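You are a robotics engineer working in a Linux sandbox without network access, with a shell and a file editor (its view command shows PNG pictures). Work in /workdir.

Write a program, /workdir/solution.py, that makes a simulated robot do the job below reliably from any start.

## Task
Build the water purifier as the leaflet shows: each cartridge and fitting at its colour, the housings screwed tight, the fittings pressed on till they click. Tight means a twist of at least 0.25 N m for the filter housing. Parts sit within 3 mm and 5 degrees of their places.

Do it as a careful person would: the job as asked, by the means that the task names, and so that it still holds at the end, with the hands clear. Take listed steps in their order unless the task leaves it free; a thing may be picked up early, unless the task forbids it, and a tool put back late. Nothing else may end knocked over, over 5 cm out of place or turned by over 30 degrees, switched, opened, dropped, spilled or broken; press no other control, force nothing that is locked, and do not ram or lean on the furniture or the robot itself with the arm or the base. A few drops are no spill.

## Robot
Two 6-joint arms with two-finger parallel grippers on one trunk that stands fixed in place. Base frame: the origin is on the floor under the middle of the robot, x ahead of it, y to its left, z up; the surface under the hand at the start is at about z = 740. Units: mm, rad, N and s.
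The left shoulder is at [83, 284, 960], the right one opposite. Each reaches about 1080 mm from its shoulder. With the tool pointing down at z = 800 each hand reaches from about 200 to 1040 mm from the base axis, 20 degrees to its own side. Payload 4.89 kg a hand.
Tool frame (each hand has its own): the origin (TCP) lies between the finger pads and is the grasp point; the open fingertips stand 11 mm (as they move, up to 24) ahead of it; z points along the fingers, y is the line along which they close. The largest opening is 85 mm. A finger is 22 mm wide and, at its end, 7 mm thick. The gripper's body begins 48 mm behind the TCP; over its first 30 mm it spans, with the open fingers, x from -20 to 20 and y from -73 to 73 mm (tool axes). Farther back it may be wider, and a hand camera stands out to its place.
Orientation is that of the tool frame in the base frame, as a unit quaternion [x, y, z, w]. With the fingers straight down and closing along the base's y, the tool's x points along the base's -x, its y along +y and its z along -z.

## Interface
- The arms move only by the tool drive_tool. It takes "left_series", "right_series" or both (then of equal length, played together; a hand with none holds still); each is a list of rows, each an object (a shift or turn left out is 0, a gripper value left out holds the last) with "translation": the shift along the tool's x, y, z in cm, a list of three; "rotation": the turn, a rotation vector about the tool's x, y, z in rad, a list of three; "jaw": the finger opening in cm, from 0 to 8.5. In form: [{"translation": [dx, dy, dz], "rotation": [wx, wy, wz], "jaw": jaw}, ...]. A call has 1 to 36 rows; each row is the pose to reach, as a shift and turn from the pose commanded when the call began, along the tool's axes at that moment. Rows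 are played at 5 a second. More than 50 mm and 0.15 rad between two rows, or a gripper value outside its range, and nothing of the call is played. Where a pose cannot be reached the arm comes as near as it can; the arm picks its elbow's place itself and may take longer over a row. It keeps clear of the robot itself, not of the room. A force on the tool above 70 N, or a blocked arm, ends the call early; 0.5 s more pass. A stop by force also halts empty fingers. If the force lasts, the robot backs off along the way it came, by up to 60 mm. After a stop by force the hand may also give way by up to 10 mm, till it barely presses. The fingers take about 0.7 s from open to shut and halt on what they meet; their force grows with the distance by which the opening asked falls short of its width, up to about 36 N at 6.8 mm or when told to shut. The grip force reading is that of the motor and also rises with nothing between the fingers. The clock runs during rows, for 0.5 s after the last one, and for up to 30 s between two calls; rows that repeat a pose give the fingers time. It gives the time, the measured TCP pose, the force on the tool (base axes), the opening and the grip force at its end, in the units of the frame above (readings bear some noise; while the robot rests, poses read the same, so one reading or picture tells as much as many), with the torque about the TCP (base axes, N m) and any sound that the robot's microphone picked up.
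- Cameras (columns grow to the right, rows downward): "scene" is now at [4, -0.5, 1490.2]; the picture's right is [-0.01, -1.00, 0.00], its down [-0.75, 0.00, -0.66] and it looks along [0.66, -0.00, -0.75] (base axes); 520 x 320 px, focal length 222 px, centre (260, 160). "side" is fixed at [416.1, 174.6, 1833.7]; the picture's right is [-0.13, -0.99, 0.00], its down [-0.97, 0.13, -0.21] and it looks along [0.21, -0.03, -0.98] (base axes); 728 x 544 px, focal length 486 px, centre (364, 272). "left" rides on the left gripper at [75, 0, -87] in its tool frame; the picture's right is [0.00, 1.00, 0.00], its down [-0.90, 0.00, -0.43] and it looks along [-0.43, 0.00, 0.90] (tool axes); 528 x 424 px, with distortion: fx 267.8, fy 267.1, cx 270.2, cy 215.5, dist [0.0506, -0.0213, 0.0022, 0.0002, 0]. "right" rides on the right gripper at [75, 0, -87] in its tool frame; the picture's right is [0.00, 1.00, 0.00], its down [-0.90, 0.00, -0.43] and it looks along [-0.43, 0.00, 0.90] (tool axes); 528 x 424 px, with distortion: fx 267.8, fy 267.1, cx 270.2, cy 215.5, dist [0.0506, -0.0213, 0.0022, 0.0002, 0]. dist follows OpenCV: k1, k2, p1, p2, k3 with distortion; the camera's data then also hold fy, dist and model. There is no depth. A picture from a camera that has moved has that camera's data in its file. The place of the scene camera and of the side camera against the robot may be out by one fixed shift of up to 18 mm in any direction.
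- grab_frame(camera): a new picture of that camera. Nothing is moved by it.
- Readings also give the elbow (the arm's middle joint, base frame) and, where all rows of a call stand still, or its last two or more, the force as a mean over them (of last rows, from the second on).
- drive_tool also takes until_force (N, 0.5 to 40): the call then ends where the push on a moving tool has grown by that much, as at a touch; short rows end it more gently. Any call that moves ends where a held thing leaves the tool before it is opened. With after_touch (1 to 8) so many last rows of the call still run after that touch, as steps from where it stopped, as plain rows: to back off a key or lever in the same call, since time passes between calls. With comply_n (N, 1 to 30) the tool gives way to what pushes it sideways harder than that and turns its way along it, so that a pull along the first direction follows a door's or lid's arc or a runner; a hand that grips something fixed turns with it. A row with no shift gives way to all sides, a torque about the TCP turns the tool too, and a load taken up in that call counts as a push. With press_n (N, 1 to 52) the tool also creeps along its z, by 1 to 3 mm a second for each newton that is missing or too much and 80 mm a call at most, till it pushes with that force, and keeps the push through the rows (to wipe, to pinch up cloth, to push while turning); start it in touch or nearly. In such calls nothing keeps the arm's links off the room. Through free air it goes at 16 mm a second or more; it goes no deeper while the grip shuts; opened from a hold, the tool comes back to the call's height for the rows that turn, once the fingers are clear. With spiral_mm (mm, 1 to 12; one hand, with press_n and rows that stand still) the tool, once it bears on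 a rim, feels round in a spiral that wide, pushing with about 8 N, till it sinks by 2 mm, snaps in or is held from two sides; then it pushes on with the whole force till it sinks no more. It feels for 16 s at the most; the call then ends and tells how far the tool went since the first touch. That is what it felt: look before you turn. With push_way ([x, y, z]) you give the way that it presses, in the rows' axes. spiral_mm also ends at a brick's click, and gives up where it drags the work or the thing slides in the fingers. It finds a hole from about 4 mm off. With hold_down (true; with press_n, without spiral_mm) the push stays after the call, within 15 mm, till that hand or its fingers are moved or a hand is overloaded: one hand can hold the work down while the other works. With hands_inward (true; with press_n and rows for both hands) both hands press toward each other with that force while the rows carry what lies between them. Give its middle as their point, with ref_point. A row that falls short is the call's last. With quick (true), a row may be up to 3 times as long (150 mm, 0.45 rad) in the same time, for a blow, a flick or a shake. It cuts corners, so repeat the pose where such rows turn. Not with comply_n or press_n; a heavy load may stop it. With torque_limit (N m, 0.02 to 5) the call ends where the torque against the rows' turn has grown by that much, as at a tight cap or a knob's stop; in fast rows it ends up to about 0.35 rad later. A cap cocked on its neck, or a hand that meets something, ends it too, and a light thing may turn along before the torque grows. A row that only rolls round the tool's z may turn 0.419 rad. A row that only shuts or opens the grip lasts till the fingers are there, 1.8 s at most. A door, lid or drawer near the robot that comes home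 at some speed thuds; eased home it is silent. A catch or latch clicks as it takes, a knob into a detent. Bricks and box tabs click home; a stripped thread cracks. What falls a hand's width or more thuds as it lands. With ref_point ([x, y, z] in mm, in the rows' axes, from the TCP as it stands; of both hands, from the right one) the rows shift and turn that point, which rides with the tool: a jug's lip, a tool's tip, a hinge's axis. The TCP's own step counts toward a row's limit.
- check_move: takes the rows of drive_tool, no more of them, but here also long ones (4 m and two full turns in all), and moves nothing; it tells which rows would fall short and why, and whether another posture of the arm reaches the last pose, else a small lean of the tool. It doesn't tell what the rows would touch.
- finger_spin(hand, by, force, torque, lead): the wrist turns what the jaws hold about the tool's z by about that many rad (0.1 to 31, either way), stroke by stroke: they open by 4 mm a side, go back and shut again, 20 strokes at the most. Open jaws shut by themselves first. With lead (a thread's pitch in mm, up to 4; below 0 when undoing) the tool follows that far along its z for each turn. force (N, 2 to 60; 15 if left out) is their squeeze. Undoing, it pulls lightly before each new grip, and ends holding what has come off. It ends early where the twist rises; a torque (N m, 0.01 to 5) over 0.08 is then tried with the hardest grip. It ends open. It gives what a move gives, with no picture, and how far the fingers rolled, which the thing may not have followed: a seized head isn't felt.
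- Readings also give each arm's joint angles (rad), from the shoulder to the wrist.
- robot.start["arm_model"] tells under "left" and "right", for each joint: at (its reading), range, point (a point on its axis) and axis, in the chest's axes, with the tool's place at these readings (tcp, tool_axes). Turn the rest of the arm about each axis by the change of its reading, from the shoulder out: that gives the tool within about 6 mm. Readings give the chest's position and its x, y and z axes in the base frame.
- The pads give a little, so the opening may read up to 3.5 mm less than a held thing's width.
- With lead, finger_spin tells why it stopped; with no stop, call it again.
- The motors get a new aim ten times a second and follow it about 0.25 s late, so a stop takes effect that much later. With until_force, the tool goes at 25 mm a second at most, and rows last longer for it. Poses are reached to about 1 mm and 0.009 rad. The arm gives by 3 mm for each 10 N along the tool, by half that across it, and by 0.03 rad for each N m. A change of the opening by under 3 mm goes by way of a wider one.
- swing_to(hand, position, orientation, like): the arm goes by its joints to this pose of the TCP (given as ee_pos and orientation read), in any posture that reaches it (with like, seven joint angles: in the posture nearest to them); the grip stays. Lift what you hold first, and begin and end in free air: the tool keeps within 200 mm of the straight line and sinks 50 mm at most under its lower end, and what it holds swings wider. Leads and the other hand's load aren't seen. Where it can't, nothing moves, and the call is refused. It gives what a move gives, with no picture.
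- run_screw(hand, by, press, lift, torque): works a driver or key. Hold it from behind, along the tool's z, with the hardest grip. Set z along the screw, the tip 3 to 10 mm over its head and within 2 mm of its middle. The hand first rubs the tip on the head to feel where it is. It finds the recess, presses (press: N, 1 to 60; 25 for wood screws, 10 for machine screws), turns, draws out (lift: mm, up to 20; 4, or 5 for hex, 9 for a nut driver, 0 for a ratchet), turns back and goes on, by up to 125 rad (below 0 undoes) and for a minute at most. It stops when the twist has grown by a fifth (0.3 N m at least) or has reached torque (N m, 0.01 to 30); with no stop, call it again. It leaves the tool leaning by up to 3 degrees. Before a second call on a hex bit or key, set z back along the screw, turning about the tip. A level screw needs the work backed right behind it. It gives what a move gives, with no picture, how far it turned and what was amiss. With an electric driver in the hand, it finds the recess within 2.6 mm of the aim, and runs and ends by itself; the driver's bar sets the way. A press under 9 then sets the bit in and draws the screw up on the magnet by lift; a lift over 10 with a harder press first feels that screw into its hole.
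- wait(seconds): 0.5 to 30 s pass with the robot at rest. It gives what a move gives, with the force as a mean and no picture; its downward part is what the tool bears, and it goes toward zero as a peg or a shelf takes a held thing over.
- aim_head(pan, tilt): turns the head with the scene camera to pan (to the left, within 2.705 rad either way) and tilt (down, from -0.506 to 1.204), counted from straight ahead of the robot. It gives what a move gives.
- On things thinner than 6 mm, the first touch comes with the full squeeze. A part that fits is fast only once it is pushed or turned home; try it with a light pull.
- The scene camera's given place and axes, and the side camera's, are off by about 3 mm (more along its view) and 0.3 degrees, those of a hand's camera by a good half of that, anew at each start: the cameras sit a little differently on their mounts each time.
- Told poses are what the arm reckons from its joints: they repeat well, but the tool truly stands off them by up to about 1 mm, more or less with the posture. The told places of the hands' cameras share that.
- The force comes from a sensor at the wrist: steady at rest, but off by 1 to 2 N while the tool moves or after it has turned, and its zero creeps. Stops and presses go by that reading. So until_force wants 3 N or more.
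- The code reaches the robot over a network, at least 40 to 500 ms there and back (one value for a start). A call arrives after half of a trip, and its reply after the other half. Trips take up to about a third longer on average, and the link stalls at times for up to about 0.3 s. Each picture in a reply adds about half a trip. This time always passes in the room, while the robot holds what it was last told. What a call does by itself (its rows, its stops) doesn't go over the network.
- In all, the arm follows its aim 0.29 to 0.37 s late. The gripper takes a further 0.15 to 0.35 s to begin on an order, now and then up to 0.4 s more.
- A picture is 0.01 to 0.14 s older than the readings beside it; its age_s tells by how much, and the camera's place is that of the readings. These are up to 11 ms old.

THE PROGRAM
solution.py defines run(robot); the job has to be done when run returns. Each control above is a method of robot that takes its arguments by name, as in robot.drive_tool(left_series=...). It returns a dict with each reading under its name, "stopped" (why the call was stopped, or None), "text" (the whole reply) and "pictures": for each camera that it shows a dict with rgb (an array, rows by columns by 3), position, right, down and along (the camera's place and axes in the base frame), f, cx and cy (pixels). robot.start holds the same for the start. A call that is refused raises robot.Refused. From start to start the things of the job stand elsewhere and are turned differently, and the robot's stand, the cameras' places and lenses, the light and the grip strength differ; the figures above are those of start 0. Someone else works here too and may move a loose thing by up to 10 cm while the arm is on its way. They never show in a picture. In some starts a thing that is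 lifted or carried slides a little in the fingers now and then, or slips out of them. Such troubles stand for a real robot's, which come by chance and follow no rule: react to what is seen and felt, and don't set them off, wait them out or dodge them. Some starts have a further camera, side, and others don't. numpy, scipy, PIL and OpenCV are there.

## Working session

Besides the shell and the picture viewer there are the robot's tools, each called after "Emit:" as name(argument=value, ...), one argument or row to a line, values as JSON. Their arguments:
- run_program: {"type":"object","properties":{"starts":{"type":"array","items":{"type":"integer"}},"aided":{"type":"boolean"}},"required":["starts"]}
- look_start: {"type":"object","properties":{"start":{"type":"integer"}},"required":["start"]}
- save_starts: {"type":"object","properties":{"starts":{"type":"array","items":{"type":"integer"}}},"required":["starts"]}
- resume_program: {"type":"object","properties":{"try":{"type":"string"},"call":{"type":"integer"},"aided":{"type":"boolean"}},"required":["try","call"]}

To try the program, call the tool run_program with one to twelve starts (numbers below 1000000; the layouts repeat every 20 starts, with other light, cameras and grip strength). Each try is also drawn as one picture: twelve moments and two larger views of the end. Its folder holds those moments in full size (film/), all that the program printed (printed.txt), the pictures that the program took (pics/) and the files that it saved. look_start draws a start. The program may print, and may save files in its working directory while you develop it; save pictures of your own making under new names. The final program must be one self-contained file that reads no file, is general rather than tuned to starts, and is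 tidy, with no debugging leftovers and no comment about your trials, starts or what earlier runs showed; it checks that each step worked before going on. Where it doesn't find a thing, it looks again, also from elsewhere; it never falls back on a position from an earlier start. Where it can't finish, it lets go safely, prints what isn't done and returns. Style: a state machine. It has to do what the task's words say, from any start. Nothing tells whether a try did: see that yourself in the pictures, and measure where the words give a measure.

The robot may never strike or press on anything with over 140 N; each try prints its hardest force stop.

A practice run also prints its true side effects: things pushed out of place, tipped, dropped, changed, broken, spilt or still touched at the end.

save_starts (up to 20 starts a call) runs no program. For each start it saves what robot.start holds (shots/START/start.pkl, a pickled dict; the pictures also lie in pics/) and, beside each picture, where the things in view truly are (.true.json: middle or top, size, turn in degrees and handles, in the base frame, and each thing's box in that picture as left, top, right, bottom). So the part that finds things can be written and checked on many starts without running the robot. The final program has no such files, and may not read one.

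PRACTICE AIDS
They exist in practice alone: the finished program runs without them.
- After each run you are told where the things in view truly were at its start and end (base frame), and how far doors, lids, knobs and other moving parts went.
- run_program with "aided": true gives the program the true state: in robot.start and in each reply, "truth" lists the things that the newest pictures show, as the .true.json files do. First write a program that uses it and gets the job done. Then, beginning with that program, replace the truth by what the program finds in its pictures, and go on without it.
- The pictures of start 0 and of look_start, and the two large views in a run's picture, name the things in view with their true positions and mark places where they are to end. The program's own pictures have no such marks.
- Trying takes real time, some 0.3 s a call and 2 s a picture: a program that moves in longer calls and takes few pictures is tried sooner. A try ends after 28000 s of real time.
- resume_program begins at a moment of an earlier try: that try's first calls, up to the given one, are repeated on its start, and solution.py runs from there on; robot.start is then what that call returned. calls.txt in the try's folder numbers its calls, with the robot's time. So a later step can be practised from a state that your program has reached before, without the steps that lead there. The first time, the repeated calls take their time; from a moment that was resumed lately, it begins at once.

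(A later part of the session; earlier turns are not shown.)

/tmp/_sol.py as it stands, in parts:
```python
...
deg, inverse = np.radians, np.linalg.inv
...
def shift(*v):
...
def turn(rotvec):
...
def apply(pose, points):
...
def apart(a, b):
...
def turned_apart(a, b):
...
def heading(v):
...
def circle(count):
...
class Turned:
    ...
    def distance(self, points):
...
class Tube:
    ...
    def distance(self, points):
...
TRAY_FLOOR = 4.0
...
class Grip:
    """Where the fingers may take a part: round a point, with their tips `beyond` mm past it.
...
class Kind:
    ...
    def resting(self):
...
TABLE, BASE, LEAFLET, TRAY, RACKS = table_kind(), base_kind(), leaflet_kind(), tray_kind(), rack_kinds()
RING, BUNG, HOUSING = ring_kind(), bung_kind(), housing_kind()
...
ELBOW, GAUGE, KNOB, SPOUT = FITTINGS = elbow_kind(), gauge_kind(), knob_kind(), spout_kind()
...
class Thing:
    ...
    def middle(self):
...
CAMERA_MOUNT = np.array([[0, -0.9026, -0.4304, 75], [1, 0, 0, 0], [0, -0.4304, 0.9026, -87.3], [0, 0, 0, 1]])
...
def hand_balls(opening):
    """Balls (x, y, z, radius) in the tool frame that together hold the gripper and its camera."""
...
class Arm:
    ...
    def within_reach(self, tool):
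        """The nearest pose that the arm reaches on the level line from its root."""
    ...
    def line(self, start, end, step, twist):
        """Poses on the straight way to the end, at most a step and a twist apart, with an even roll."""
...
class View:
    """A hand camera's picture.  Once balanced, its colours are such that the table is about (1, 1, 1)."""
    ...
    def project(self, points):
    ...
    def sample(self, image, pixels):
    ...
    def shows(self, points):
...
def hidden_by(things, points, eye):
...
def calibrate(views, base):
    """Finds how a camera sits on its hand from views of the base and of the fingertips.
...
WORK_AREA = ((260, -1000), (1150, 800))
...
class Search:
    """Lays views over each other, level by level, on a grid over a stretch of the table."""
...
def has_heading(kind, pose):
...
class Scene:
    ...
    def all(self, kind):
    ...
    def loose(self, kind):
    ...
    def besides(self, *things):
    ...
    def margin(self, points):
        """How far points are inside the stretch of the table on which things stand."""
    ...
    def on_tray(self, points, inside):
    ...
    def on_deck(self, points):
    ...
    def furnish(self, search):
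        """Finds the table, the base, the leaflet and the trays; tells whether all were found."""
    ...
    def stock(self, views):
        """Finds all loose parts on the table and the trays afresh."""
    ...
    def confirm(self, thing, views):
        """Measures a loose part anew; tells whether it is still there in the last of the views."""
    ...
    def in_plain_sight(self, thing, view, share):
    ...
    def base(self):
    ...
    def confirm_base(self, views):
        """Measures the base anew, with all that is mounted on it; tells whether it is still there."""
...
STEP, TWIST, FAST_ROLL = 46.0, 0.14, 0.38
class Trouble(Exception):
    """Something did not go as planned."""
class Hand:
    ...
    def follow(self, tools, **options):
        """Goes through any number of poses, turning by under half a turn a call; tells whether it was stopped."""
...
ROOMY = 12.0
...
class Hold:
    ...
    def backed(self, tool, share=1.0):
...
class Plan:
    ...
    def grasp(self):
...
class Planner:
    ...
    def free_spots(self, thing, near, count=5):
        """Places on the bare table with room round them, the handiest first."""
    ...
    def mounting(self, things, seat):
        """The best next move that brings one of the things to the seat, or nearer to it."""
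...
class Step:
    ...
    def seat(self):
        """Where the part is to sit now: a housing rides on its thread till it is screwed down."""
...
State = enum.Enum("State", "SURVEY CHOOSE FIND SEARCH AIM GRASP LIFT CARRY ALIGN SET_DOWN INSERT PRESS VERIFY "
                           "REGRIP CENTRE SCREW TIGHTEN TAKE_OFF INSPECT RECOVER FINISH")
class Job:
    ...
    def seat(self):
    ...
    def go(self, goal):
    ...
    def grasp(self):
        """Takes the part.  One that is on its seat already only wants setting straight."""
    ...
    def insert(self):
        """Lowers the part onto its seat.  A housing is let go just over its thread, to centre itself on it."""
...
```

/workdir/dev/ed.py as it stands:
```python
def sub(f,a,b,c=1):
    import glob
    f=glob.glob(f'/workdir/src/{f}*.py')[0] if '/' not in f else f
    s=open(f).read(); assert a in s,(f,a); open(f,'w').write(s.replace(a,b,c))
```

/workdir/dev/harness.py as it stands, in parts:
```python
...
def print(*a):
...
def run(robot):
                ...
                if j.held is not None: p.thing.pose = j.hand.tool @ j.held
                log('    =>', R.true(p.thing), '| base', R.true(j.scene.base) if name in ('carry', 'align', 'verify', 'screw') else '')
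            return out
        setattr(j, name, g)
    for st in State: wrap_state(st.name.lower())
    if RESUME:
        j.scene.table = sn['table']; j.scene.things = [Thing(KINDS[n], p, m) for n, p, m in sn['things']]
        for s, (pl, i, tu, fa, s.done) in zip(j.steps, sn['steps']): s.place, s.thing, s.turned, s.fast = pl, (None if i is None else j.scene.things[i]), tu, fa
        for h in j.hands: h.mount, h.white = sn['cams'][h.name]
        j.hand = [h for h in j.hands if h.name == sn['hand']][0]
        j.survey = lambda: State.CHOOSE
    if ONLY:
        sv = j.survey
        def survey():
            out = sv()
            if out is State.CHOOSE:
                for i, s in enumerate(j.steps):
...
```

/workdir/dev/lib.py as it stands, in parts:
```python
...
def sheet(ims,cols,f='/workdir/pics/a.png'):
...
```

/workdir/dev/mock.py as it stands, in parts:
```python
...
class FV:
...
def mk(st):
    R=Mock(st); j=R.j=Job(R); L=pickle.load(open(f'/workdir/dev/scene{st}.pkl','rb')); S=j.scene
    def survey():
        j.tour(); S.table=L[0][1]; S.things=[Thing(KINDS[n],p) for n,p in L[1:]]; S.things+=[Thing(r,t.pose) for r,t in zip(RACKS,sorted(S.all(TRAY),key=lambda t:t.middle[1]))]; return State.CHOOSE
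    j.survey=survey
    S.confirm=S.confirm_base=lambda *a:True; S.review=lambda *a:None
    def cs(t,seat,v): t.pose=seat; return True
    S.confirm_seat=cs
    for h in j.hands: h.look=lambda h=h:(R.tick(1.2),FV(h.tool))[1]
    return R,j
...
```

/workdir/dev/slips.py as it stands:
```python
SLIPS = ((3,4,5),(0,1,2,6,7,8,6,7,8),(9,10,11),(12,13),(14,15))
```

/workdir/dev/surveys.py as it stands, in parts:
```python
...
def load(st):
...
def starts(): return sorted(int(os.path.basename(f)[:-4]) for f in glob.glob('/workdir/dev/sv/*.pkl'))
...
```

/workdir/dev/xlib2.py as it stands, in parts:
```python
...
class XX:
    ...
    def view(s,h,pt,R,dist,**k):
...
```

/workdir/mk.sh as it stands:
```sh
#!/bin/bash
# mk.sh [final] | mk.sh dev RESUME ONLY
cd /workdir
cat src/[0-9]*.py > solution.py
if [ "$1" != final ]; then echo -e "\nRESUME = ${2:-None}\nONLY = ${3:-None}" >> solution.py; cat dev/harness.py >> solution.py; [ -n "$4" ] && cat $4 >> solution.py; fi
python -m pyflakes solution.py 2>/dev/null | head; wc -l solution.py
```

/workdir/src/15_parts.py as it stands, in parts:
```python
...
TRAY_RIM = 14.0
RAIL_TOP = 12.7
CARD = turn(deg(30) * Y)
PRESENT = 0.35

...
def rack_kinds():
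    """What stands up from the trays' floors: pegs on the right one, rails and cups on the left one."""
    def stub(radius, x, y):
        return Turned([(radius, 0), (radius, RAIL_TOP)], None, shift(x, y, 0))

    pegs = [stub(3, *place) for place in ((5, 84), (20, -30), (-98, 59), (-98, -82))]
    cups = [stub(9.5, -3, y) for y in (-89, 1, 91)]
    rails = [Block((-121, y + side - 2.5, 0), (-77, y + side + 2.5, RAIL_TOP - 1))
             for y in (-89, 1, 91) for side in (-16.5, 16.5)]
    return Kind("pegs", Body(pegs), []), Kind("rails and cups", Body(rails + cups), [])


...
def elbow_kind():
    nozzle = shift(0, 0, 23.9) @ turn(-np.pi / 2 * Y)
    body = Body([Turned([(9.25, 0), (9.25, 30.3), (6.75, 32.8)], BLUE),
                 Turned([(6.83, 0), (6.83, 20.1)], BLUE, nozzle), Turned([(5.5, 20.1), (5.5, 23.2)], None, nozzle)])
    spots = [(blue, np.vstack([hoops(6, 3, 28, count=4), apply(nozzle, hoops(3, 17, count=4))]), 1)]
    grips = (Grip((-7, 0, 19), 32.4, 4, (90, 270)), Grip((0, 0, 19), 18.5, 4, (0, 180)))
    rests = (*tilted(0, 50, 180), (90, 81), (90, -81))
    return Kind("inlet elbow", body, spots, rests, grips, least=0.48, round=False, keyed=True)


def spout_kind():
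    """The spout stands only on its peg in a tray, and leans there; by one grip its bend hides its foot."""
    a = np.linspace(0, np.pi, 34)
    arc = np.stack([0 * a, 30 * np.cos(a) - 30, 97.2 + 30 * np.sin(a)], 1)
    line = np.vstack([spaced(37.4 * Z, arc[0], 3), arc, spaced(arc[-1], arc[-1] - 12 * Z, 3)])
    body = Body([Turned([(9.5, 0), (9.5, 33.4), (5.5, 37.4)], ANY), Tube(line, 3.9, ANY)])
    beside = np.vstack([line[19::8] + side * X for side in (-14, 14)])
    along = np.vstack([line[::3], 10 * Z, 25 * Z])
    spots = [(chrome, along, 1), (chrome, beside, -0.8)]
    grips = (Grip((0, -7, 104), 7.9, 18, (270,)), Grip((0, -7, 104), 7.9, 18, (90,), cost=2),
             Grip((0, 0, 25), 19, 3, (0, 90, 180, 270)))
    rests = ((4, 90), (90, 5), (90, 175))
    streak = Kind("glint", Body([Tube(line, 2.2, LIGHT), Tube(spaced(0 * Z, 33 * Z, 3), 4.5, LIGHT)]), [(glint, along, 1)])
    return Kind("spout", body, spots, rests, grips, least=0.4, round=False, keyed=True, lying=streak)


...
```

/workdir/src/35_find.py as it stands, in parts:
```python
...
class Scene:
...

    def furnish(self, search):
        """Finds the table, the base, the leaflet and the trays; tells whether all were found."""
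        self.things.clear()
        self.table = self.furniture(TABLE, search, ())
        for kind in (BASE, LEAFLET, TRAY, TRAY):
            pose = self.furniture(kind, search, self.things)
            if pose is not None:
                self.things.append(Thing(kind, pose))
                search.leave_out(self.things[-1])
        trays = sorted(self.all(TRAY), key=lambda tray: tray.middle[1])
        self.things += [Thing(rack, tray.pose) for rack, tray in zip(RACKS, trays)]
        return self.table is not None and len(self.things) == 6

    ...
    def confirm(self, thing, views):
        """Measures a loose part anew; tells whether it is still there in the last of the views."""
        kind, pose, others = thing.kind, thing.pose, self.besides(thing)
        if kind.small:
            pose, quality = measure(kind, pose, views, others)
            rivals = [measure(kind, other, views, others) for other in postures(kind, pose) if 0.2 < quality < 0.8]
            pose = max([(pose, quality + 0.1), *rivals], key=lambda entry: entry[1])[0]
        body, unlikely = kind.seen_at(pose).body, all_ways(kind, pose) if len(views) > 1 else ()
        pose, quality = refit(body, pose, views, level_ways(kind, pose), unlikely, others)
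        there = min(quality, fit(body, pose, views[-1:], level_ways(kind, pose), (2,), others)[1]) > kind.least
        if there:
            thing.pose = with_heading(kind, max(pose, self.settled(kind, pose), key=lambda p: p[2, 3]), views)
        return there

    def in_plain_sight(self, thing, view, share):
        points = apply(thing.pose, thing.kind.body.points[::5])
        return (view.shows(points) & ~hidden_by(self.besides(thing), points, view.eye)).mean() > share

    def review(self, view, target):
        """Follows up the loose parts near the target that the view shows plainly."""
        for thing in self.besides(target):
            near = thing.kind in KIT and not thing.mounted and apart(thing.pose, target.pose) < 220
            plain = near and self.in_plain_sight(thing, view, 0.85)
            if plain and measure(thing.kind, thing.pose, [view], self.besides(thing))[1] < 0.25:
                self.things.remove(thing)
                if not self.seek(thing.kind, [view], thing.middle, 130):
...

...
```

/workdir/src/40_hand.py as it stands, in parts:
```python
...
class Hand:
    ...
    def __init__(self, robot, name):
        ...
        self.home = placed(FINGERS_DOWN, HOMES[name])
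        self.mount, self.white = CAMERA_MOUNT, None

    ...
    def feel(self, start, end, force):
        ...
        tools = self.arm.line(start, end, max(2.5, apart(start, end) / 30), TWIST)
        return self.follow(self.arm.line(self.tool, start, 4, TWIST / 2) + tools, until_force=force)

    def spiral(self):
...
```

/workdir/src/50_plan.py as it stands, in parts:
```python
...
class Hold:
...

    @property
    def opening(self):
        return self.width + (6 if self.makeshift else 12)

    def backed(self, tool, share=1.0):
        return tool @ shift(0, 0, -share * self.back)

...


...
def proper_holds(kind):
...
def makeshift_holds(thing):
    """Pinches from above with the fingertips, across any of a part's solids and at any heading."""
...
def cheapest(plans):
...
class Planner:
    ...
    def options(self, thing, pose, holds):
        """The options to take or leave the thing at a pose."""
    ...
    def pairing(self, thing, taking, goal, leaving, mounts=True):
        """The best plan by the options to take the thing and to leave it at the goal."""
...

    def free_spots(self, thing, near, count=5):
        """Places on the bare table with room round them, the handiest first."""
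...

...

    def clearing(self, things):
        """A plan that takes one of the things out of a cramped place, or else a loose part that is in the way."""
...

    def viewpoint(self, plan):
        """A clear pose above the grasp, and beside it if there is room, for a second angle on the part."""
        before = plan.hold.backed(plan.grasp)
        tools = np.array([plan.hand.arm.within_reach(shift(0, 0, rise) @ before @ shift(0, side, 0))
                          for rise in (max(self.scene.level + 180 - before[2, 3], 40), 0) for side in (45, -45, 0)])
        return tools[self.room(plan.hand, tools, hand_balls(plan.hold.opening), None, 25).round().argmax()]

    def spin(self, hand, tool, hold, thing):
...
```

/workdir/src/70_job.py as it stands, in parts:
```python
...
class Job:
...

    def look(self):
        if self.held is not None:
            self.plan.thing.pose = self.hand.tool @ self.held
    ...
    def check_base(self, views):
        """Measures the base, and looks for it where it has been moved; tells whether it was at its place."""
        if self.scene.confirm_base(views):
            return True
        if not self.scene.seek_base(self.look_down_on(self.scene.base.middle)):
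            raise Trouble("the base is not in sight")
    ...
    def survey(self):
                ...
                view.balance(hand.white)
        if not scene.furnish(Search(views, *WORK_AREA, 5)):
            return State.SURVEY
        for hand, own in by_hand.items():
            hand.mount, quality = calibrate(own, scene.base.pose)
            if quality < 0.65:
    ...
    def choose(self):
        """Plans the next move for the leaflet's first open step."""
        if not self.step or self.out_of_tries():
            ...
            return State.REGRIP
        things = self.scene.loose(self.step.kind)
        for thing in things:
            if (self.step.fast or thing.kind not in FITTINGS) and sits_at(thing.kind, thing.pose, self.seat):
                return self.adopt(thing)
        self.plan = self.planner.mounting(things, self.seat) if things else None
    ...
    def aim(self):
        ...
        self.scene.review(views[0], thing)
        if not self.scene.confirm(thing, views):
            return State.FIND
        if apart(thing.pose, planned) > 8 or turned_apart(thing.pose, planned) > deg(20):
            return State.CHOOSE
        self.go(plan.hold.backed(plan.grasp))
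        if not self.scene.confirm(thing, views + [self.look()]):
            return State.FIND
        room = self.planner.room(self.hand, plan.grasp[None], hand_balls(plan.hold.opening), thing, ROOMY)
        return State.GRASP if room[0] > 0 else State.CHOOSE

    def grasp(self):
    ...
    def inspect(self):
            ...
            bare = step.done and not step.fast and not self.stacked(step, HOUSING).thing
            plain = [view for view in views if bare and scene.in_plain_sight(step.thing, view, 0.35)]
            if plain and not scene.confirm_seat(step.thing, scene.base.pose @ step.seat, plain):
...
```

```bash
cd /workdir; cat > /tmp/e.py <<'EOF'
import sys; sys.path.insert(0,'/workdir/dev')
from ed import sub
sub('70','''        """Plans the next move for the leaflet's first open step."""''','''        """Plans the next move for the leaflet's first open step; a part astray on the base comes first."""''')
sub('70','''        things = self.scene.loose(self.step.kind)
        for thing in things:
''','''        things = self.scene.loose(self.step.kind)
        things = [thing for thing in things if self.scene.on_deck(thing.middle)] or things
        for thing in things:
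''')
sub('50','''        """A clear pose above the grasp, and beside it if there is room, for a second angle on the part."""
        before = plan.hold.backed(plan.grasp)
        tools = np.array([plan.hand.arm.within_reach(shift(0, 0, rise) @ before @ shift(0, side, 0))
                          for rise in (max(self.scene.level + 180 - before[2, 3], 40), 0) for side in (45, -45, 0)])
        return tools[self.room(plan.hand, tools, hand_balls(plan.hold.opening), None, 25).round().argmax()]
''','''        """A clear pose above the grasp, and beside it if there is room, that shows the part from a second angle."""
        hand, opening, before = plan.hand, plan.hold.opening, plan.hold.backed(plan.grasp)
        rise = max(self.scene.level + 180 - before[2, 3], 40)
        raised = (shift(0, 0, rise) @ before, before @ shift(0, 0, -rise), before)
        tools = np.array([hand.arm.within_reach(tool @ shift(0, side, 0)) for tool in raised for side in (45, -45, 0)])
        seen = np.array([self.scene.in_sight(plan.thing, hand.outlook(tool, opening)) for tool in tools])
        return tools[(self.room(hand, tools, hand_balls(opening), None, 25) + 20 * seen.clip(0, 0.8)).round().argmax()]
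''')
sub('35','''    def in_plain_sight(self, thing, view, share):
        points = apply(thing.pose, thing.kind.body.points[::5])
        return (view.shows(points) & ~hidden_by(self.besides(thing), points, view.eye)).mean() > share
''','''    def in_sight(self, thing, view):
        """The share of the thing that nothing else hides in the view."""
        points = apply(thing.pose, thing.kind.body.points[::5])
        return (view.shows(points) & ~hidden_by(self.besides(thing), points, view.eye)).mean()
''')
sub('35','self.in_plain_sight(thing, view, 0.85)','self.in_sight(thing, view) > 0.85')
sub('70','scene.in_plain_sight(step.thing, view, 0.35)','scene.in_sight(step.thing, view) > 0.35')
sub('35','''        """Measures a loose part anew; tells whether it is still there in the last of the views."""
        kind, pose, others = thing.kind, thing.pose, self.besides(thing)
''','''        """Measures a loose part anew; tells whether it is still there in the last view that should show it."""
        kind, pose, others = thing.kind, thing.pose, self.besides(thing)
        views = [view for view in views if self.in_sight(thing, view) > 0.3] or views
''')
sub('40','''    def look(self):
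        picture''','''    def outlook(self, tool, opening):
        """A view that only tells what the camera would have in sight from a pose."""
        return View(self.robot.start["pictures"][self.name], tool, opening, self.mount)

    def look(self):
        picture''')
sub('40','''        return self.follow(self.arm.line(self.tool, start, 4, TWIST / 2) + tools, until_force=force)
''','''        touched = self.follow(self.arm.line(self.tool, start, 4, TWIST / 2) + tools, until_force=force)
        if not touched and apart(self.tool, end) > 10:
            raise Trouble("the arm fell short of its aim")
        return touched
''')
sub('70','''        if not self.scene.confirm(thing, views):
            return State.FIND
        if apart(thing.pose, planned) > 8 or turned_apart(thing.pose, planned) > deg(20):
            return State.CHOOSE
        self.go(plan.hold.backed(plan.grasp))
        if not self.scene.confirm(thing, views + [self.look()]):
            return State.FIND
        room = self.planner.room(self.hand, plan.grasp[None], hand_balls(plan.hold.opening), thing, ROOMY)
        return State.GRASP if room[0] > 0 else State.CHOOSE
''','''        if self.scene.confirm(thing, views):
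            if apart(thing.pose, planned) > 8 or turned_apart(thing.pose, planned) > deg(20):
                return State.CHOOSE
            self.go(plan.hold.backed(plan.grasp))
            if self.scene.confirm(thing, views + [self.look()]):
                return State.GRASP if self.planner.still_clear(plan) else State.CHOOSE
        self.planner.shunned.append((plan.hand, plan.grasp))
        return State.FIND
''')
sub('50','''    def viewpoint(self, plan):
''','''    def still_clear(self, plan):
        tools = np.array([shift(0, 0, 1) @ plan.grasp])
        return self.room(plan.hand, tools, hand_balls(plan.hold.opening), plan.thing, ROOMY)[0] > 0

    def viewpoint(self, plan):
''')
sub('15','''    grips = (Grip((-7, 0, 19), 32.4, 4, (90, 270)), Grip((0, 0, 19), 18.5, 4, (0, 180)))
''','''    grips = (Grip((-7, 0, 19), 32.4, 4, (90, 270)), Grip((0, 0, 19), 18.5, 4, (0, 180)),
             *(Grip((-7, side, 19), 32.4, 4, (81, 99, 261, 279), 2) for side in (-3.5, 3.5)))
''')
EOF
python /tmp/e.py; grep -n "in_plain_sight" dev/*.py; cd dev; cat > rest_eval.py <<'EOF'
from mock import *
def one(st):
    R,j=mk(st); j._state='x'; j.survey(); S=j.scene; rng=np.random.default_rng(st); out=[]
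    for i,step in enumerate(j.steps):
        k=step.kind; th=S.loose(k)[0]
        if i in (2,5,8,11,12,13,14,15):
            for (tilt,way),rest in zip(k.rests,k.resting()):
                if k is SPOUT and tilt<10: continue
                spot=next(j.planner.free_spots(th,S.base.middle+[*rng.uniform(-200,200,2),0]))
                th.pose=shift(spot[:2],740)@turn(rng.uniform(0,6.28)*Z)@rest
                p=j.planner.mounting([th],j.seat)
                out.append(f"{k.name.split()[-1][:2]}{tilt}:"+('NONE' if not p else 'PINCH' if p.hold.makeshift or p.thing is not th else f'{p.cost:.0f}'))
        step.turned=19; th.pose=j.seat; th.mounted=step.done=True
    _print(st,*out,flush=True)
_print=print
if __name__=='__main__':
    from multiprocessing import Pool
    cv2.setNumThreads(1); Pool(2).map(one,[int(a) for a in sys.argv[1:]] or range(21,41),1)
EOF
export OMP_NUM_THREADS=1; time python rest_eval.py
```

```text
21 ri0:4 ca0:0 ca90:12 bu0:4 bu56:12 bu90:16 bu180:27 ho0:0 ho90:8 kn0:0 kn71:7 kn90:10 kn180:19 ga0:1 ga64:10 ga90:12 ga180:24 sp90:PINCH sp90:PINCH el0:5 el50:10 el180:PINCH el90:18 el90:18
22 ri0:4 ca0:0 ca90:PINCH bu0:4 bu56:10 bu90:16 bu180:26 ho0:0 ho90:PINCH kn0:0 kn71:6 kn90:9 kn180:20 ga0:0 ga64:10 ga90:18 ga180:23 sp90:PINCH sp90:PINCH el0:2 el50:10 el180:31 el90:PINCH el90:18
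23 ri0:4 ca0:0 ca90:8 bu0:4 bu56:10 bu90:15 bu180:28 ho0:0 ho90:PINCH kn0:0 kn71:7 kn90:PINCH kn180:20 ga0:1 ga64:11 ga90:16 ga180:23 sp90:11 sp90:PINCH el0:6 el50:PINCH el180:PINCH el90:21 el90:20
24 ri0:3 ca0:0 ca90:16 bu0:4 bu56:13 bu90:15 bu180:27 ho0:0 ho90:PINCH kn0:0 kn71:12 kn90:13 kn180:21 ga0:1 ga64:18 ga90:14 ga180:24 sp90:PINCH sp90:PINCH el0:2 el50:PINCH el180:32 el90:29 el90:20
26 ri0:4 ca0:2 ca90:13 bu0:4 bu56:11 bu90:18 bu180:30 ho0:2 ho90:17 kn0:3 kn71:9 kn90:14 kn180:24 ga0:2 ga64:19 ga90:13 ga180:PINCH sp90:PINCH sp90:PINCH el0:4 el50:11 el180:PINCH el90:20 el90:20
25 ri0:4 ca0:0 ca90:10 bu0:4 bu56:13 bu90:16 bu180:25 ho0:0 ho90:12 kn0:0 kn71:6 kn90:10 kn180:20 ga0:0 ga64:11 ga90:12 ga180:24 sp90:PINCH sp90:PINCH el0:5 el50:11 el180:36 el90:18 el90:21
28 ri0:4 ca0:0 ca90:16 bu0:4 bu56:13 bu90:16 bu180:PINCH ho0:0 ho90:PINCH kn0:2 kn71:11 kn90:10 kn180:25 ga0:3 ga64:20 ga90:13 ga180:25 sp90:PINCH sp90:PINCH el0:3 el50:10 el180:PINCH el90:20 el90:30
27 ri0:3 ca0:0 ca90:8 bu0:4 bu56:10 bu90:16 bu180:27 ho0:0 ho90:12 kn0:1 kn71:6 kn90:10 kn180:20 ga0:1 ga64:10 ga90:14 ga180:24 sp90:PINCH sp90:PINCH el0:3 el50:10 el180:33 el90:22 el90:22
29 ri0:4 ca0:0 ca90:9 bu0:4 bu56:14 bu90:PINCH bu180:26 ho0:0 ho90:14 kn0:2 kn71:14 kn90:9 kn180:20 ga0:2 ga64:10 ga90:12 ga180:25 sp90:15 sp90:PINCH el0:3 el50:10 el180:33 el90:18 el90:18
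Still running in the background as job /tmp/bash_jobs.1000/2a46a997517d (pid 8428).
```

```bash
kill -- -$(cat /tmp/bash_jobs.1000/2a46a997517d/pid); cd /workdir/dev; export OMP_NUM_THREADS=1; cat > /tmp/t.py <<'EOF'
import sys; sys.path.insert(0,'/workdir/dev')
from surveys import *
ims=[]
for st in starts()[-16:]:
    V,S,T=load(st); tray=min(S.all(TRAY),key=lambda t:t.middle[1]); sp=S.all(SPOUT)[0]
    print(st,apply(inverse(tray.pose),sp.pose[:3,3]),np.degrees(heading(tray.pose[:,0])).round())
    if len(ims)<12:
        g=np.dstack([*np.mgrid[70:-150:-.6,140:-140:-.6],]); P=apply(tray.pose,np.dstack([g,np.full(g.shape[:2],12.7)]))
        v=max(V,key=lambda v:v.shows(P[::20,::20]).mean()-np.linalg.norm(v.eye-P.mean((0,1)))/1000)
        im=np.clip(v.sample(v.rgb,v.project(P))[...,::-1]*150,0,255).astype(np.uint8).copy()
        for s in RACKS[0].body.solids:
            x,y=s.frame[:2,3]; cv2.circle(im,(int((140-y)/.6),int((70-x)/.6)),8,(0,0,255),1)
        ims.append(im)
sheet(ims,4)
EOF
python /tmp/t.py
```

```text
61 [ 20.47 -32.79   4.66] -0.0
62 [ 20.63 -33.39   4.66] 0.0
63 [ 21.98 -34.03   4.66] 0.0
64 [ 21.38 -28.45   4.66] -1.0
65 [ 19.53 -29.8    4.66] 4.0
66 [ 23.94 -31.09   4.66] 0.0
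68 [ 21.47 -32.8    4.66] 0.0
69 [ 18.36 -28.99   4.66] 3.0
70 [ 18.15 -29.62   4.66] -2.0
71 [ 23.77 -30.07   4.66] -0.0
72 [ 20.92 -30.86   4.66] -0.0
73 [ 20.66 -29.33   4.66] -0.0
74 [ 20.91 -28.85   4.66] -0.0
75 [ 18.59 -32.21   4.66] 0.0
76 [ 19.27 -29.31   4.66] 1.0
79 [ 21.71 -29.97   4.66] 0.0
```

View /workdir/pics/a.png

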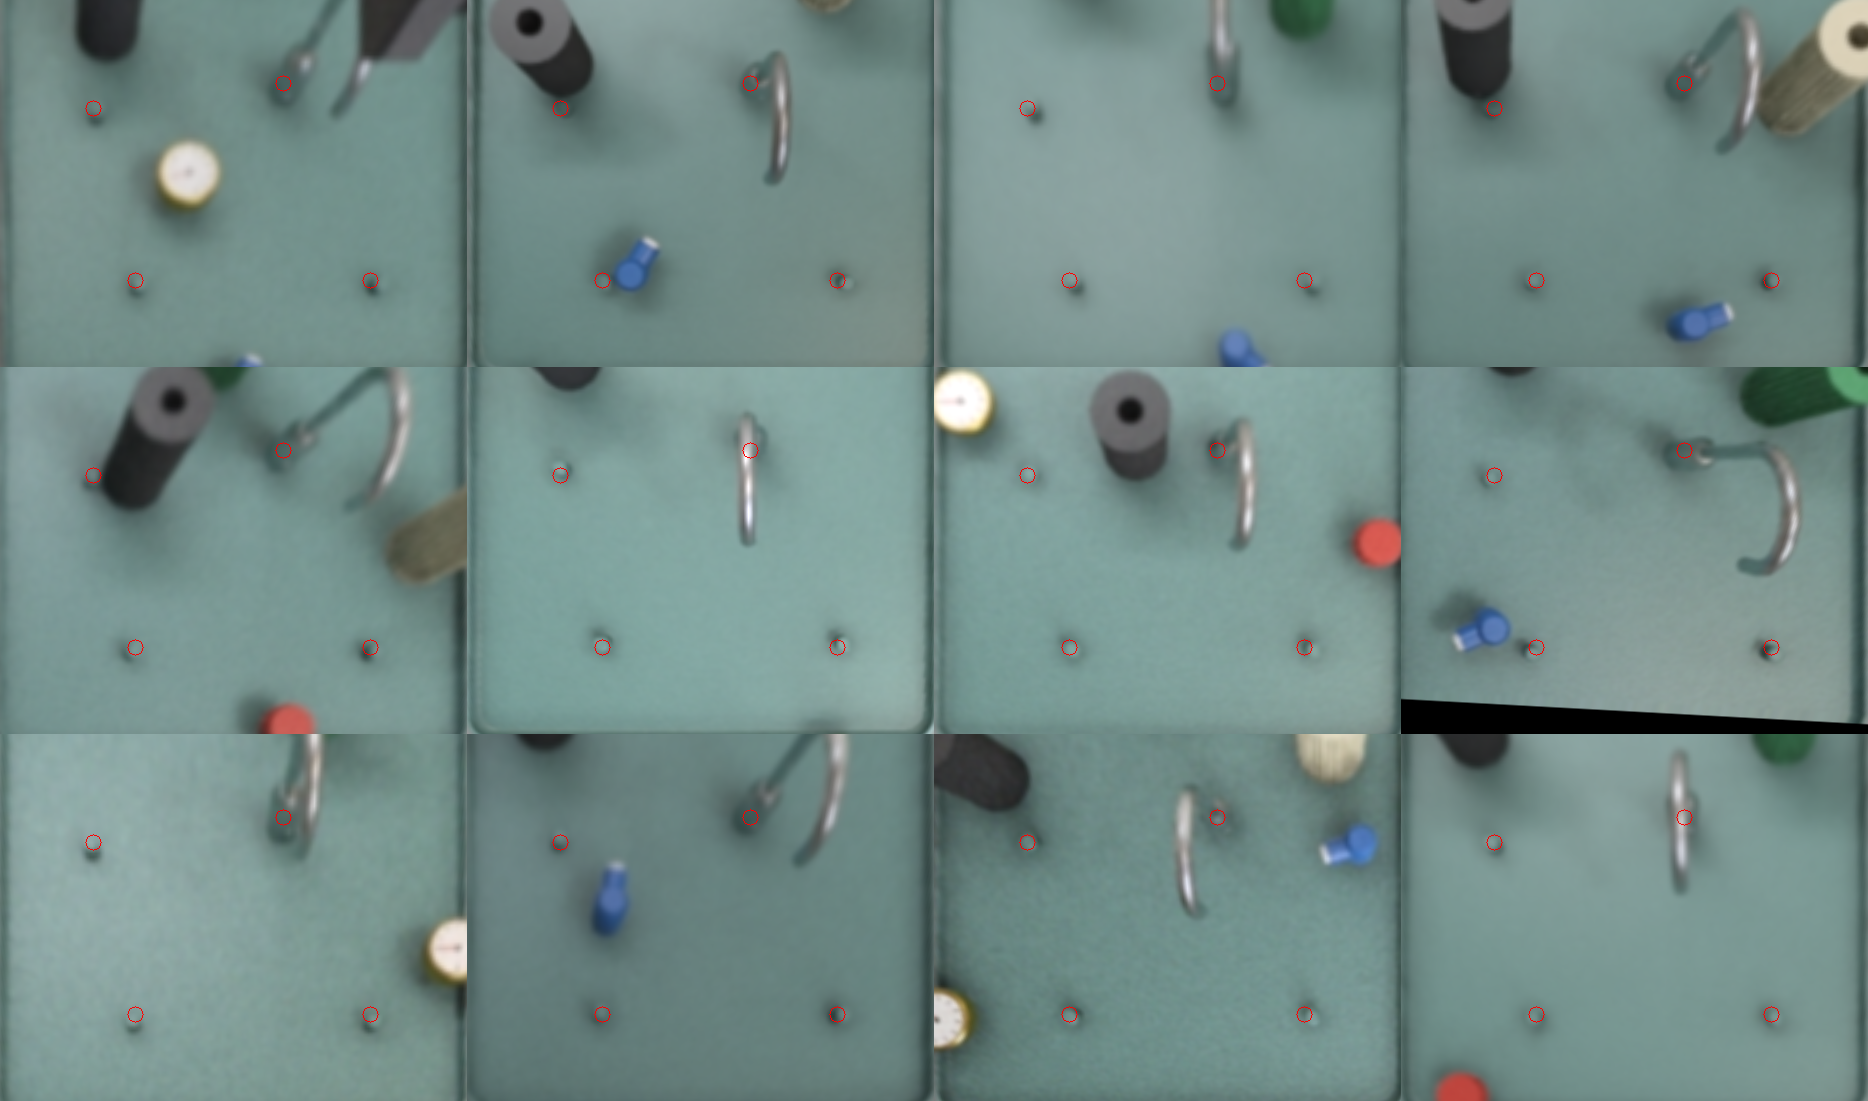

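```bash
cd /workdir; cat > /tmp/e.py <<'EOF'
import sys,re; sys.path.insert(0,'/workdir/dev')
from ed import sub
f='/workdir/src/50_plan.py'; s=open(f).read()
a=s.index('    def free_spots('); b=s.index('    def clearing(')
s=s[:a]+'''    def free_spots(self, thing, near, count):
        """Places on the bare table with room round them, the handiest first."""
        points = np.mgrid[400:900:12, -500:500:12, self.scene.level:self.scene.level + 1].reshape(3, -1).T
        room = np.minimum(self.scene.margin(points) - 15, 90) * ~self.scene.on_tray(points, 0)
        for other in self.scene.besides(thing):
            room = other.distance(points + 10 * Z, room)
        costs = np.linalg.norm(points - near, axis=1) - 4 * room
        costs[room < thing.kind.body.half[:2].max() + 12] = np.inf
        spots = []
        while len(spots) < count and np.isfinite(costs.min()):
            spots.append(points[costs.argmin()])
            costs[np.linalg.norm(points - spots[-1], axis=1) < 90] = np.inf
        return spots

    def stopovers(self, thing, taking, spots, rest):
        """Plans that leave the thing at one of the spots, resting in the given way.  A spout stands only on its peg."""
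        pegged = thing.kind is SPOUT and rest[2, 2] > 0.95
        spots = [self.scene.spout_peg] if pegged else spots
        angles = range(0, 360, 45 if has_heading(thing.kind, rest) else 360)
        for spot, angle in itertools.product(spots, angles) if np.isfinite(taking.costs.min()) else ():
            goal = shift(spot) @ turn(deg(angle) * Z) @ rest
            points = apply(goal, thing.kind.body.points)
            if pegged or min(other.distance(points, 10).min() for other in self.scene.besides(thing)) > 8:
                plan = self.pairing(thing, taking, goal, self.options(thing, goal, taking.holds), mounts=False)
                if plan:
                    yield replace(plan, cost=plan.cost + 4)

    def mounting(self, things, seat):
        """The best next move that brings one of the things to the seat, or nearer to it.  A part may first
        have to be stood up, before that laid on its side, or turned where it lies."""
        kind, holds = things[0].kind, proper_holds(things[0].kind)
        leaving = self.options(things[0], seat, holds)
        takings = {thing: self.options(thing, thing.pose, holds) for thing in things}
        standing, *tipped = kind.resting()

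        def direct(thing, taking):
            heading_unsure = kind.keyed and not thing.upright
            return None if heading_unsure else self.pairing(thing, taking, seat, leaving)

        def stood_up(thing, taking):
            spot = np.append(thing.middle[:2], self.scene.level)
            return cheapest([direct(thing, taking), *self.stopovers(thing, taking, [spot], standing)])

        def detours(thing, taking, rest, sequel):
            spots, pose = self.free_spots(thing, (thing.middle + seat[:3, 3]) / 2, 5), thing.pose
            for plan in self.stopovers(thing, taking, spots, rest):
                thing.pose = plan.goal
                onward = sequel(thing, self.options(thing, plan.goal, holds))
                thing.pose = pose
                yield onward and replace(plan, cost=plan.cost + onward.cost)

        def by_standing(thing):
            return detours(thing, takings[thing], standing, direct)

        def by_laying(thing):
            level = [rest for rest in tipped if abs(rest[2, 2]) < 0.1]
            return (plan for rest in level for plan in detours(thing, takings[thing], rest, stood_up))

        def by_turning(thing):
            return detours(thing, self.options(thing, thing.pose, makeshift_holds(thing)), thing.rest, stood_up)

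        best = cheapest(direct(thing, takings[thing]) for thing in things)
        for dear, way in ((9, by_standing), (22, by_laying), (np.inf, by_turning)):
            if not best or best.cost > dear:
                best = cheapest([best, *(plan for thing in things for plan in way(thing))])
        return best or self.clearing(things)

    def removal(self, thing):
        """A plan that takes a part to a free spot: standing if it can, else as it lies."""
        def by(holds, rest):
            return cheapest(self.stopovers(thing, self.options(thing, thing.pose, holds), spots, rest))

        spots = self.free_spots(thing, thing.middle, 3)
        return by(proper_holds(thing.kind), next(thing.kind.resting())) or by(makeshift_holds(thing), thing.rest)

'''+s[b:]
open(f,'w').write(s)
sub('15','''    @property
    def bottom(self):
        return (self.kind.body.points @ self.pose[2, :3]).min() + self.pose[2, 3]
''','''    @property
    def rest(self):
        """Its pose, brought over the origin of level ground."""
        return shift(-self.middle[:2], -apply(self.pose, self.kind.body.points)[:, 2].min()) @ self.pose
''')
sub('15','RAIL_TOP = 12.7\n','RAIL_TOP = 12.7\nSPOUT_PEG = (20.0, -30.0)\n')
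sub('15','((5, 84), (20, -30), (-98, 59), (-98, -82))','(SPOUT_PEG, (5, 84), (-98, 59), (-98, -82))')
sub('15','''             Grip((0, 0, 25), 19, 3, (0, 90, 180, 270)))''','''             Grip((0, 0, 25), 19, 3, (0, 90, 180, 270)), *(Grip((x, 0, 25), 19, 3, (0, 180), 1) for x in (-2, 2)))''')
sub('35','''    @property
    def built(self):''','''    @property
    def spout_peg(self):
        return apply(self.all(RACKS[0])[0].pose, (*SPOUT_PEG, TRAY_FLOOR))

    @property
    def built(self):''')
sub('70','''        scene.confirm_base(views)
        scene.stock(views)
''','''        if not scene.furnish(Search(views, *WORK_AREA, 5)):
            return State.SURVEY
        scene.stock(views)
''')
sub('/workdir/dev/rest_eval.py','next(j.planner.free_spots(th,S.base.middle+[*rng.uniform(-200,200,2),0]))','j.planner.free_spots(th,S.base.middle+[*rng.uniform(-200,200,2),0],1)[0]; t0=time.time()')
sub('/workdir/dev/rest_eval.py',"'PINCH' if p.hold.makeshift or p.thing is not th else f'{p.cost:.0f}'))","'P'*p.hold.makeshift+'O'*(p.thing is not th)+f'{p.cost:.0f}')+f'/{time.time()-t0:.0f}s')")
sub('/workdir/dev/rest_eval.py',"if k is SPOUT and tilt<10: continue","if tilt<10 or k not in (SPOUT,HOUSING,ELBOW): continue")
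EOF
python /tmp/e.py; cd dev; export OMP_NUM_THREADS=1; timeout 500 python rest_eval.py 21 22 23 24;  cat > /tmp/t.py <<'EOF'
import sys; sys.path.insert(0,'/workdir/dev')
from surveys import *
for st in starts()[-12:]:
    V,S,T=load(st); sp=S.all(SPOUT)[0]; b=S.base.pose; t0=time.time(); ok=S.furnish(Search(V,*WORK_AREA,5))
    print(st,ok,sp.pose[:3,3]-S.spout_peg,S.base.pose[:3,3]-b[:3,3],time.time()-t0)
EOF
python /tmp/t.py
```

```text
21 ho90:10/1s sp90:15/1s sp90:P24/11s el50:10/9s el180:36/10s el90:18/6s el90:22/31s
22 ho90:8/0s sp90:P29/15s sp90:P27/12s el50:10/7s el180:32/21s el90:24/19s el90:21/31s
23 ho90:P38/4s sp90:18/0s sp90:18/0s el50:10/6s el180:31/29s el90:18/6s el90:18/5s
24 ho90:P37/3s sp90:P27/12s sp90:19/11s el50:16/6s el180:32/17s el90:18/5s el90:22/44s
65 True [ 0.59 -0.36  0.66] [-0. -0.  0.] 1.9854540824890137
66 True [ 0.67 -0.33  0.66] [-0.01 -0.01  0.  ] 2.0631814002990723
68 True [ 1.12 -1.23  0.66] [-0.01 -0.01  0.  ] 1.9287502765655518
69 True [ 0.13 -0.75  0.66] [-0.02 -0.    0.  ] 1.9848146438598633
70 True [-0.66 -1.23  0.66] [-0. -0.  0.] 2.540839910507202
71 True [ 1.29 -0.09  0.66] [0. 0. 0.] 2.5339012145996094
72 True [ 2.   -0.05  0.66] [0.02 0.01 0.  ] 2.5861005783081055
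73 True [-0.62 -1.37  0.66] [-0.01  0.    0.  ] 2.332556962966919
74 True [-0.75  0.17  0.66] [-0. -0.  0.] 1.488905668258667
75 True [-2.16 -0.71  0.66] [-0.  0.  0.] 1.7078802585601807
76 True [ 0.09 -0.56  0.66] [-0. -0.  0.] 1.8351116180419922
79 True [ 1.57 -1.12  0.66] [-0.01 -0.01  0.  ] 1.8701295852661133
```

```bash
cd /workdir; cat > /tmp/e.py <<'EOF'
import sys,re; sys.path.insert(0,'/workdir/dev')
from ed import sub
sub('40','''        return View(self.robot.start["pictures"][self.name], tool, opening, self.mount)

    def look(self):
        picture = self.robot.grab_frame(camera=self.name)["pictures"][self.name]
        view = View(picture, self.tool, self.opening, self.mount)
''','''        return View(self.picture, tool, opening, self.mount)

    def look(self):
        self.picture = self.robot.grab_frame(camera=self.name)["pictures"][self.name]
        view = View(self.picture, self.tool, self.opening, self.mount)
''')
sub('40','self.mount, self.white = CAMERA_MOUNT, None','self.mount, self.white, self.picture = CAMERA_MOUNT, None, None')
sub('35','''    def furnish(self, search):
        """Finds the table, the base, the leaflet and the trays; tells whether all were found."""
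        self.things.clear()
''','''    def furnish(self, views):
        """Finds the table, the base, the leaflet and the trays; tells whether all were found."""
        search, self.things = Search(views, *WORK_AREA, 5), []
''')
sub('70','''        if not scene.furnish(Search(views, *WORK_AREA, 5)):
            return State.SURVEY
        for hand, own in by_hand.items():
            hand.mount, quality = calibrate(own, scene.base.pose)
            if quality < 0.65:
                return State.SURVEY
        if not scene.furnish(Search(views, *WORK_AREA, 5)):
            return State.SURVEY
''','''        if not scene.furnish(views):
            return State.SURVEY
        for hand, own in by_hand.items():
            hand.mount, quality = calibrate(own, scene.base.pose)
            if quality < 0.65 or not scene.furnish(views):
                return State.SURVEY
''')
sub('/workdir/dev/mock.py',"for h in j.hands: h.look=","for h in j.hands: h.picture=R.start['pictures'][h.name]; h.look=")
sub('/workdir/dev/harness.py',"for h in j.hands: h.mount, h.white = sn['cams'][h.name]","for h in j.hands: h.mount, h.white = sn['cams'][h.name]; h.look()")
EOF
python /tmp/e.py; cd dev; export OMP_NUM_THREADS=1; timeout 500 python mock.py 21 22 27 39 35 25; cd ..; ./mk.sh dev None None dev/slips.py
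```

```text
22 cpu12 t769 n256 riR4 riR4 riR4 caR0 caR0 caR3(10,10) buR4 buR4 buR8(10,10) hoR0 sR5 hoR3(10,10) sR5 hoL6(30,30) sR5 knR3 gaR0 spR4 elR3 
21 cpu19 t815 n268 riL4 riL4 riL4 caR0 caR0 caR0 buR4 buL4 buL6 hoL0 sL5 hoL0 sL5 hoL0 sL5 knL20(45,45)>[508.  90.] knL8(45,45) gaL1 spL3(10,10) elL2(10,10) 
27 cpu14 t809 n267 riL4 riL4 riL4 caR0 caR0 caR0 buL4 buL6 buL16(45,45)>[436.   4.] buL4 hoL0 sL5 hoL0 sL5 hoL0 sL5 knR2(10,10) gaR1 spR1 elR4 
39 cpu15 t907 n295 riL4 riR4 riL8>[688.  16.] riR4 caR2(10,10) caR1 caR0 buR7(10,10) buR4 buL11(10,10)>[ 604. -152.] buR4 hoL3(10,10) sL0 hoL4(20,20) sR4 hoR4(20,20) sR5 knR0 gaR0 spR4 elR2(10,10) 
25 cpu11 t803 n268 riL4 riL4 riL4 caR0 caR0 caR0 buR4 buR4 buR4 hoR0 sR5 hoL0 sL5 hoL0 sL5 knL1 gaR10(20,45)>[ 892. -440.] gaR0 spL3(10,10) elR2 
35 cpu19 t792 n261 riL3 riL4 riL4 caR0 caR0 caR0 buR4 buR4 buL6 hoL0 sL5 hoL0 sL5 hoL0 sL5 knR1 gaR0 spR2 elL9(20,20) 
2268 solution.py
```

```bash
cd /workdir && ls && wc -l src/*.py solution.py && cat mk.sh && cat dev/slips.py
```

```text
dev
mk.sh
pics
runs
shots
solution.py
src
start0
    81 src/00_head.py
   167 src/10_shapes.py
    51 src/12_colours.py
   243 src/15_parts.py
    42 src/20_grip.py
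    85 src/22_arm.py
   206 src/30_view.py
   372 src/35_find.py
   131 src/40_hand.py
   296 src/50_plan.py
   481 src/70_job.py
  2268 solution.py
  4423 total
#!/bin/bash
# mk.sh [final] | mk.sh dev RESUME ONLY
cd /workdir
cat src/[0-9]*.py > solution.py
if [ "$1" != final ]; then echo -e "\nRESUME = ${2:-None}\nONLY = ${3:-None}" >> solution.py; cat dev/harness.py >> solution.py; [ -n "$4" ] && cat $4 >> solution.py; fi
python -m pyflakes solution.py 2>/dev/null | head; wc -l solution.py
SLIPS = ((3,4,5),(0,1,2,6,7,8,6,7,8),(9,10,11),(12,13),(14,15))
```

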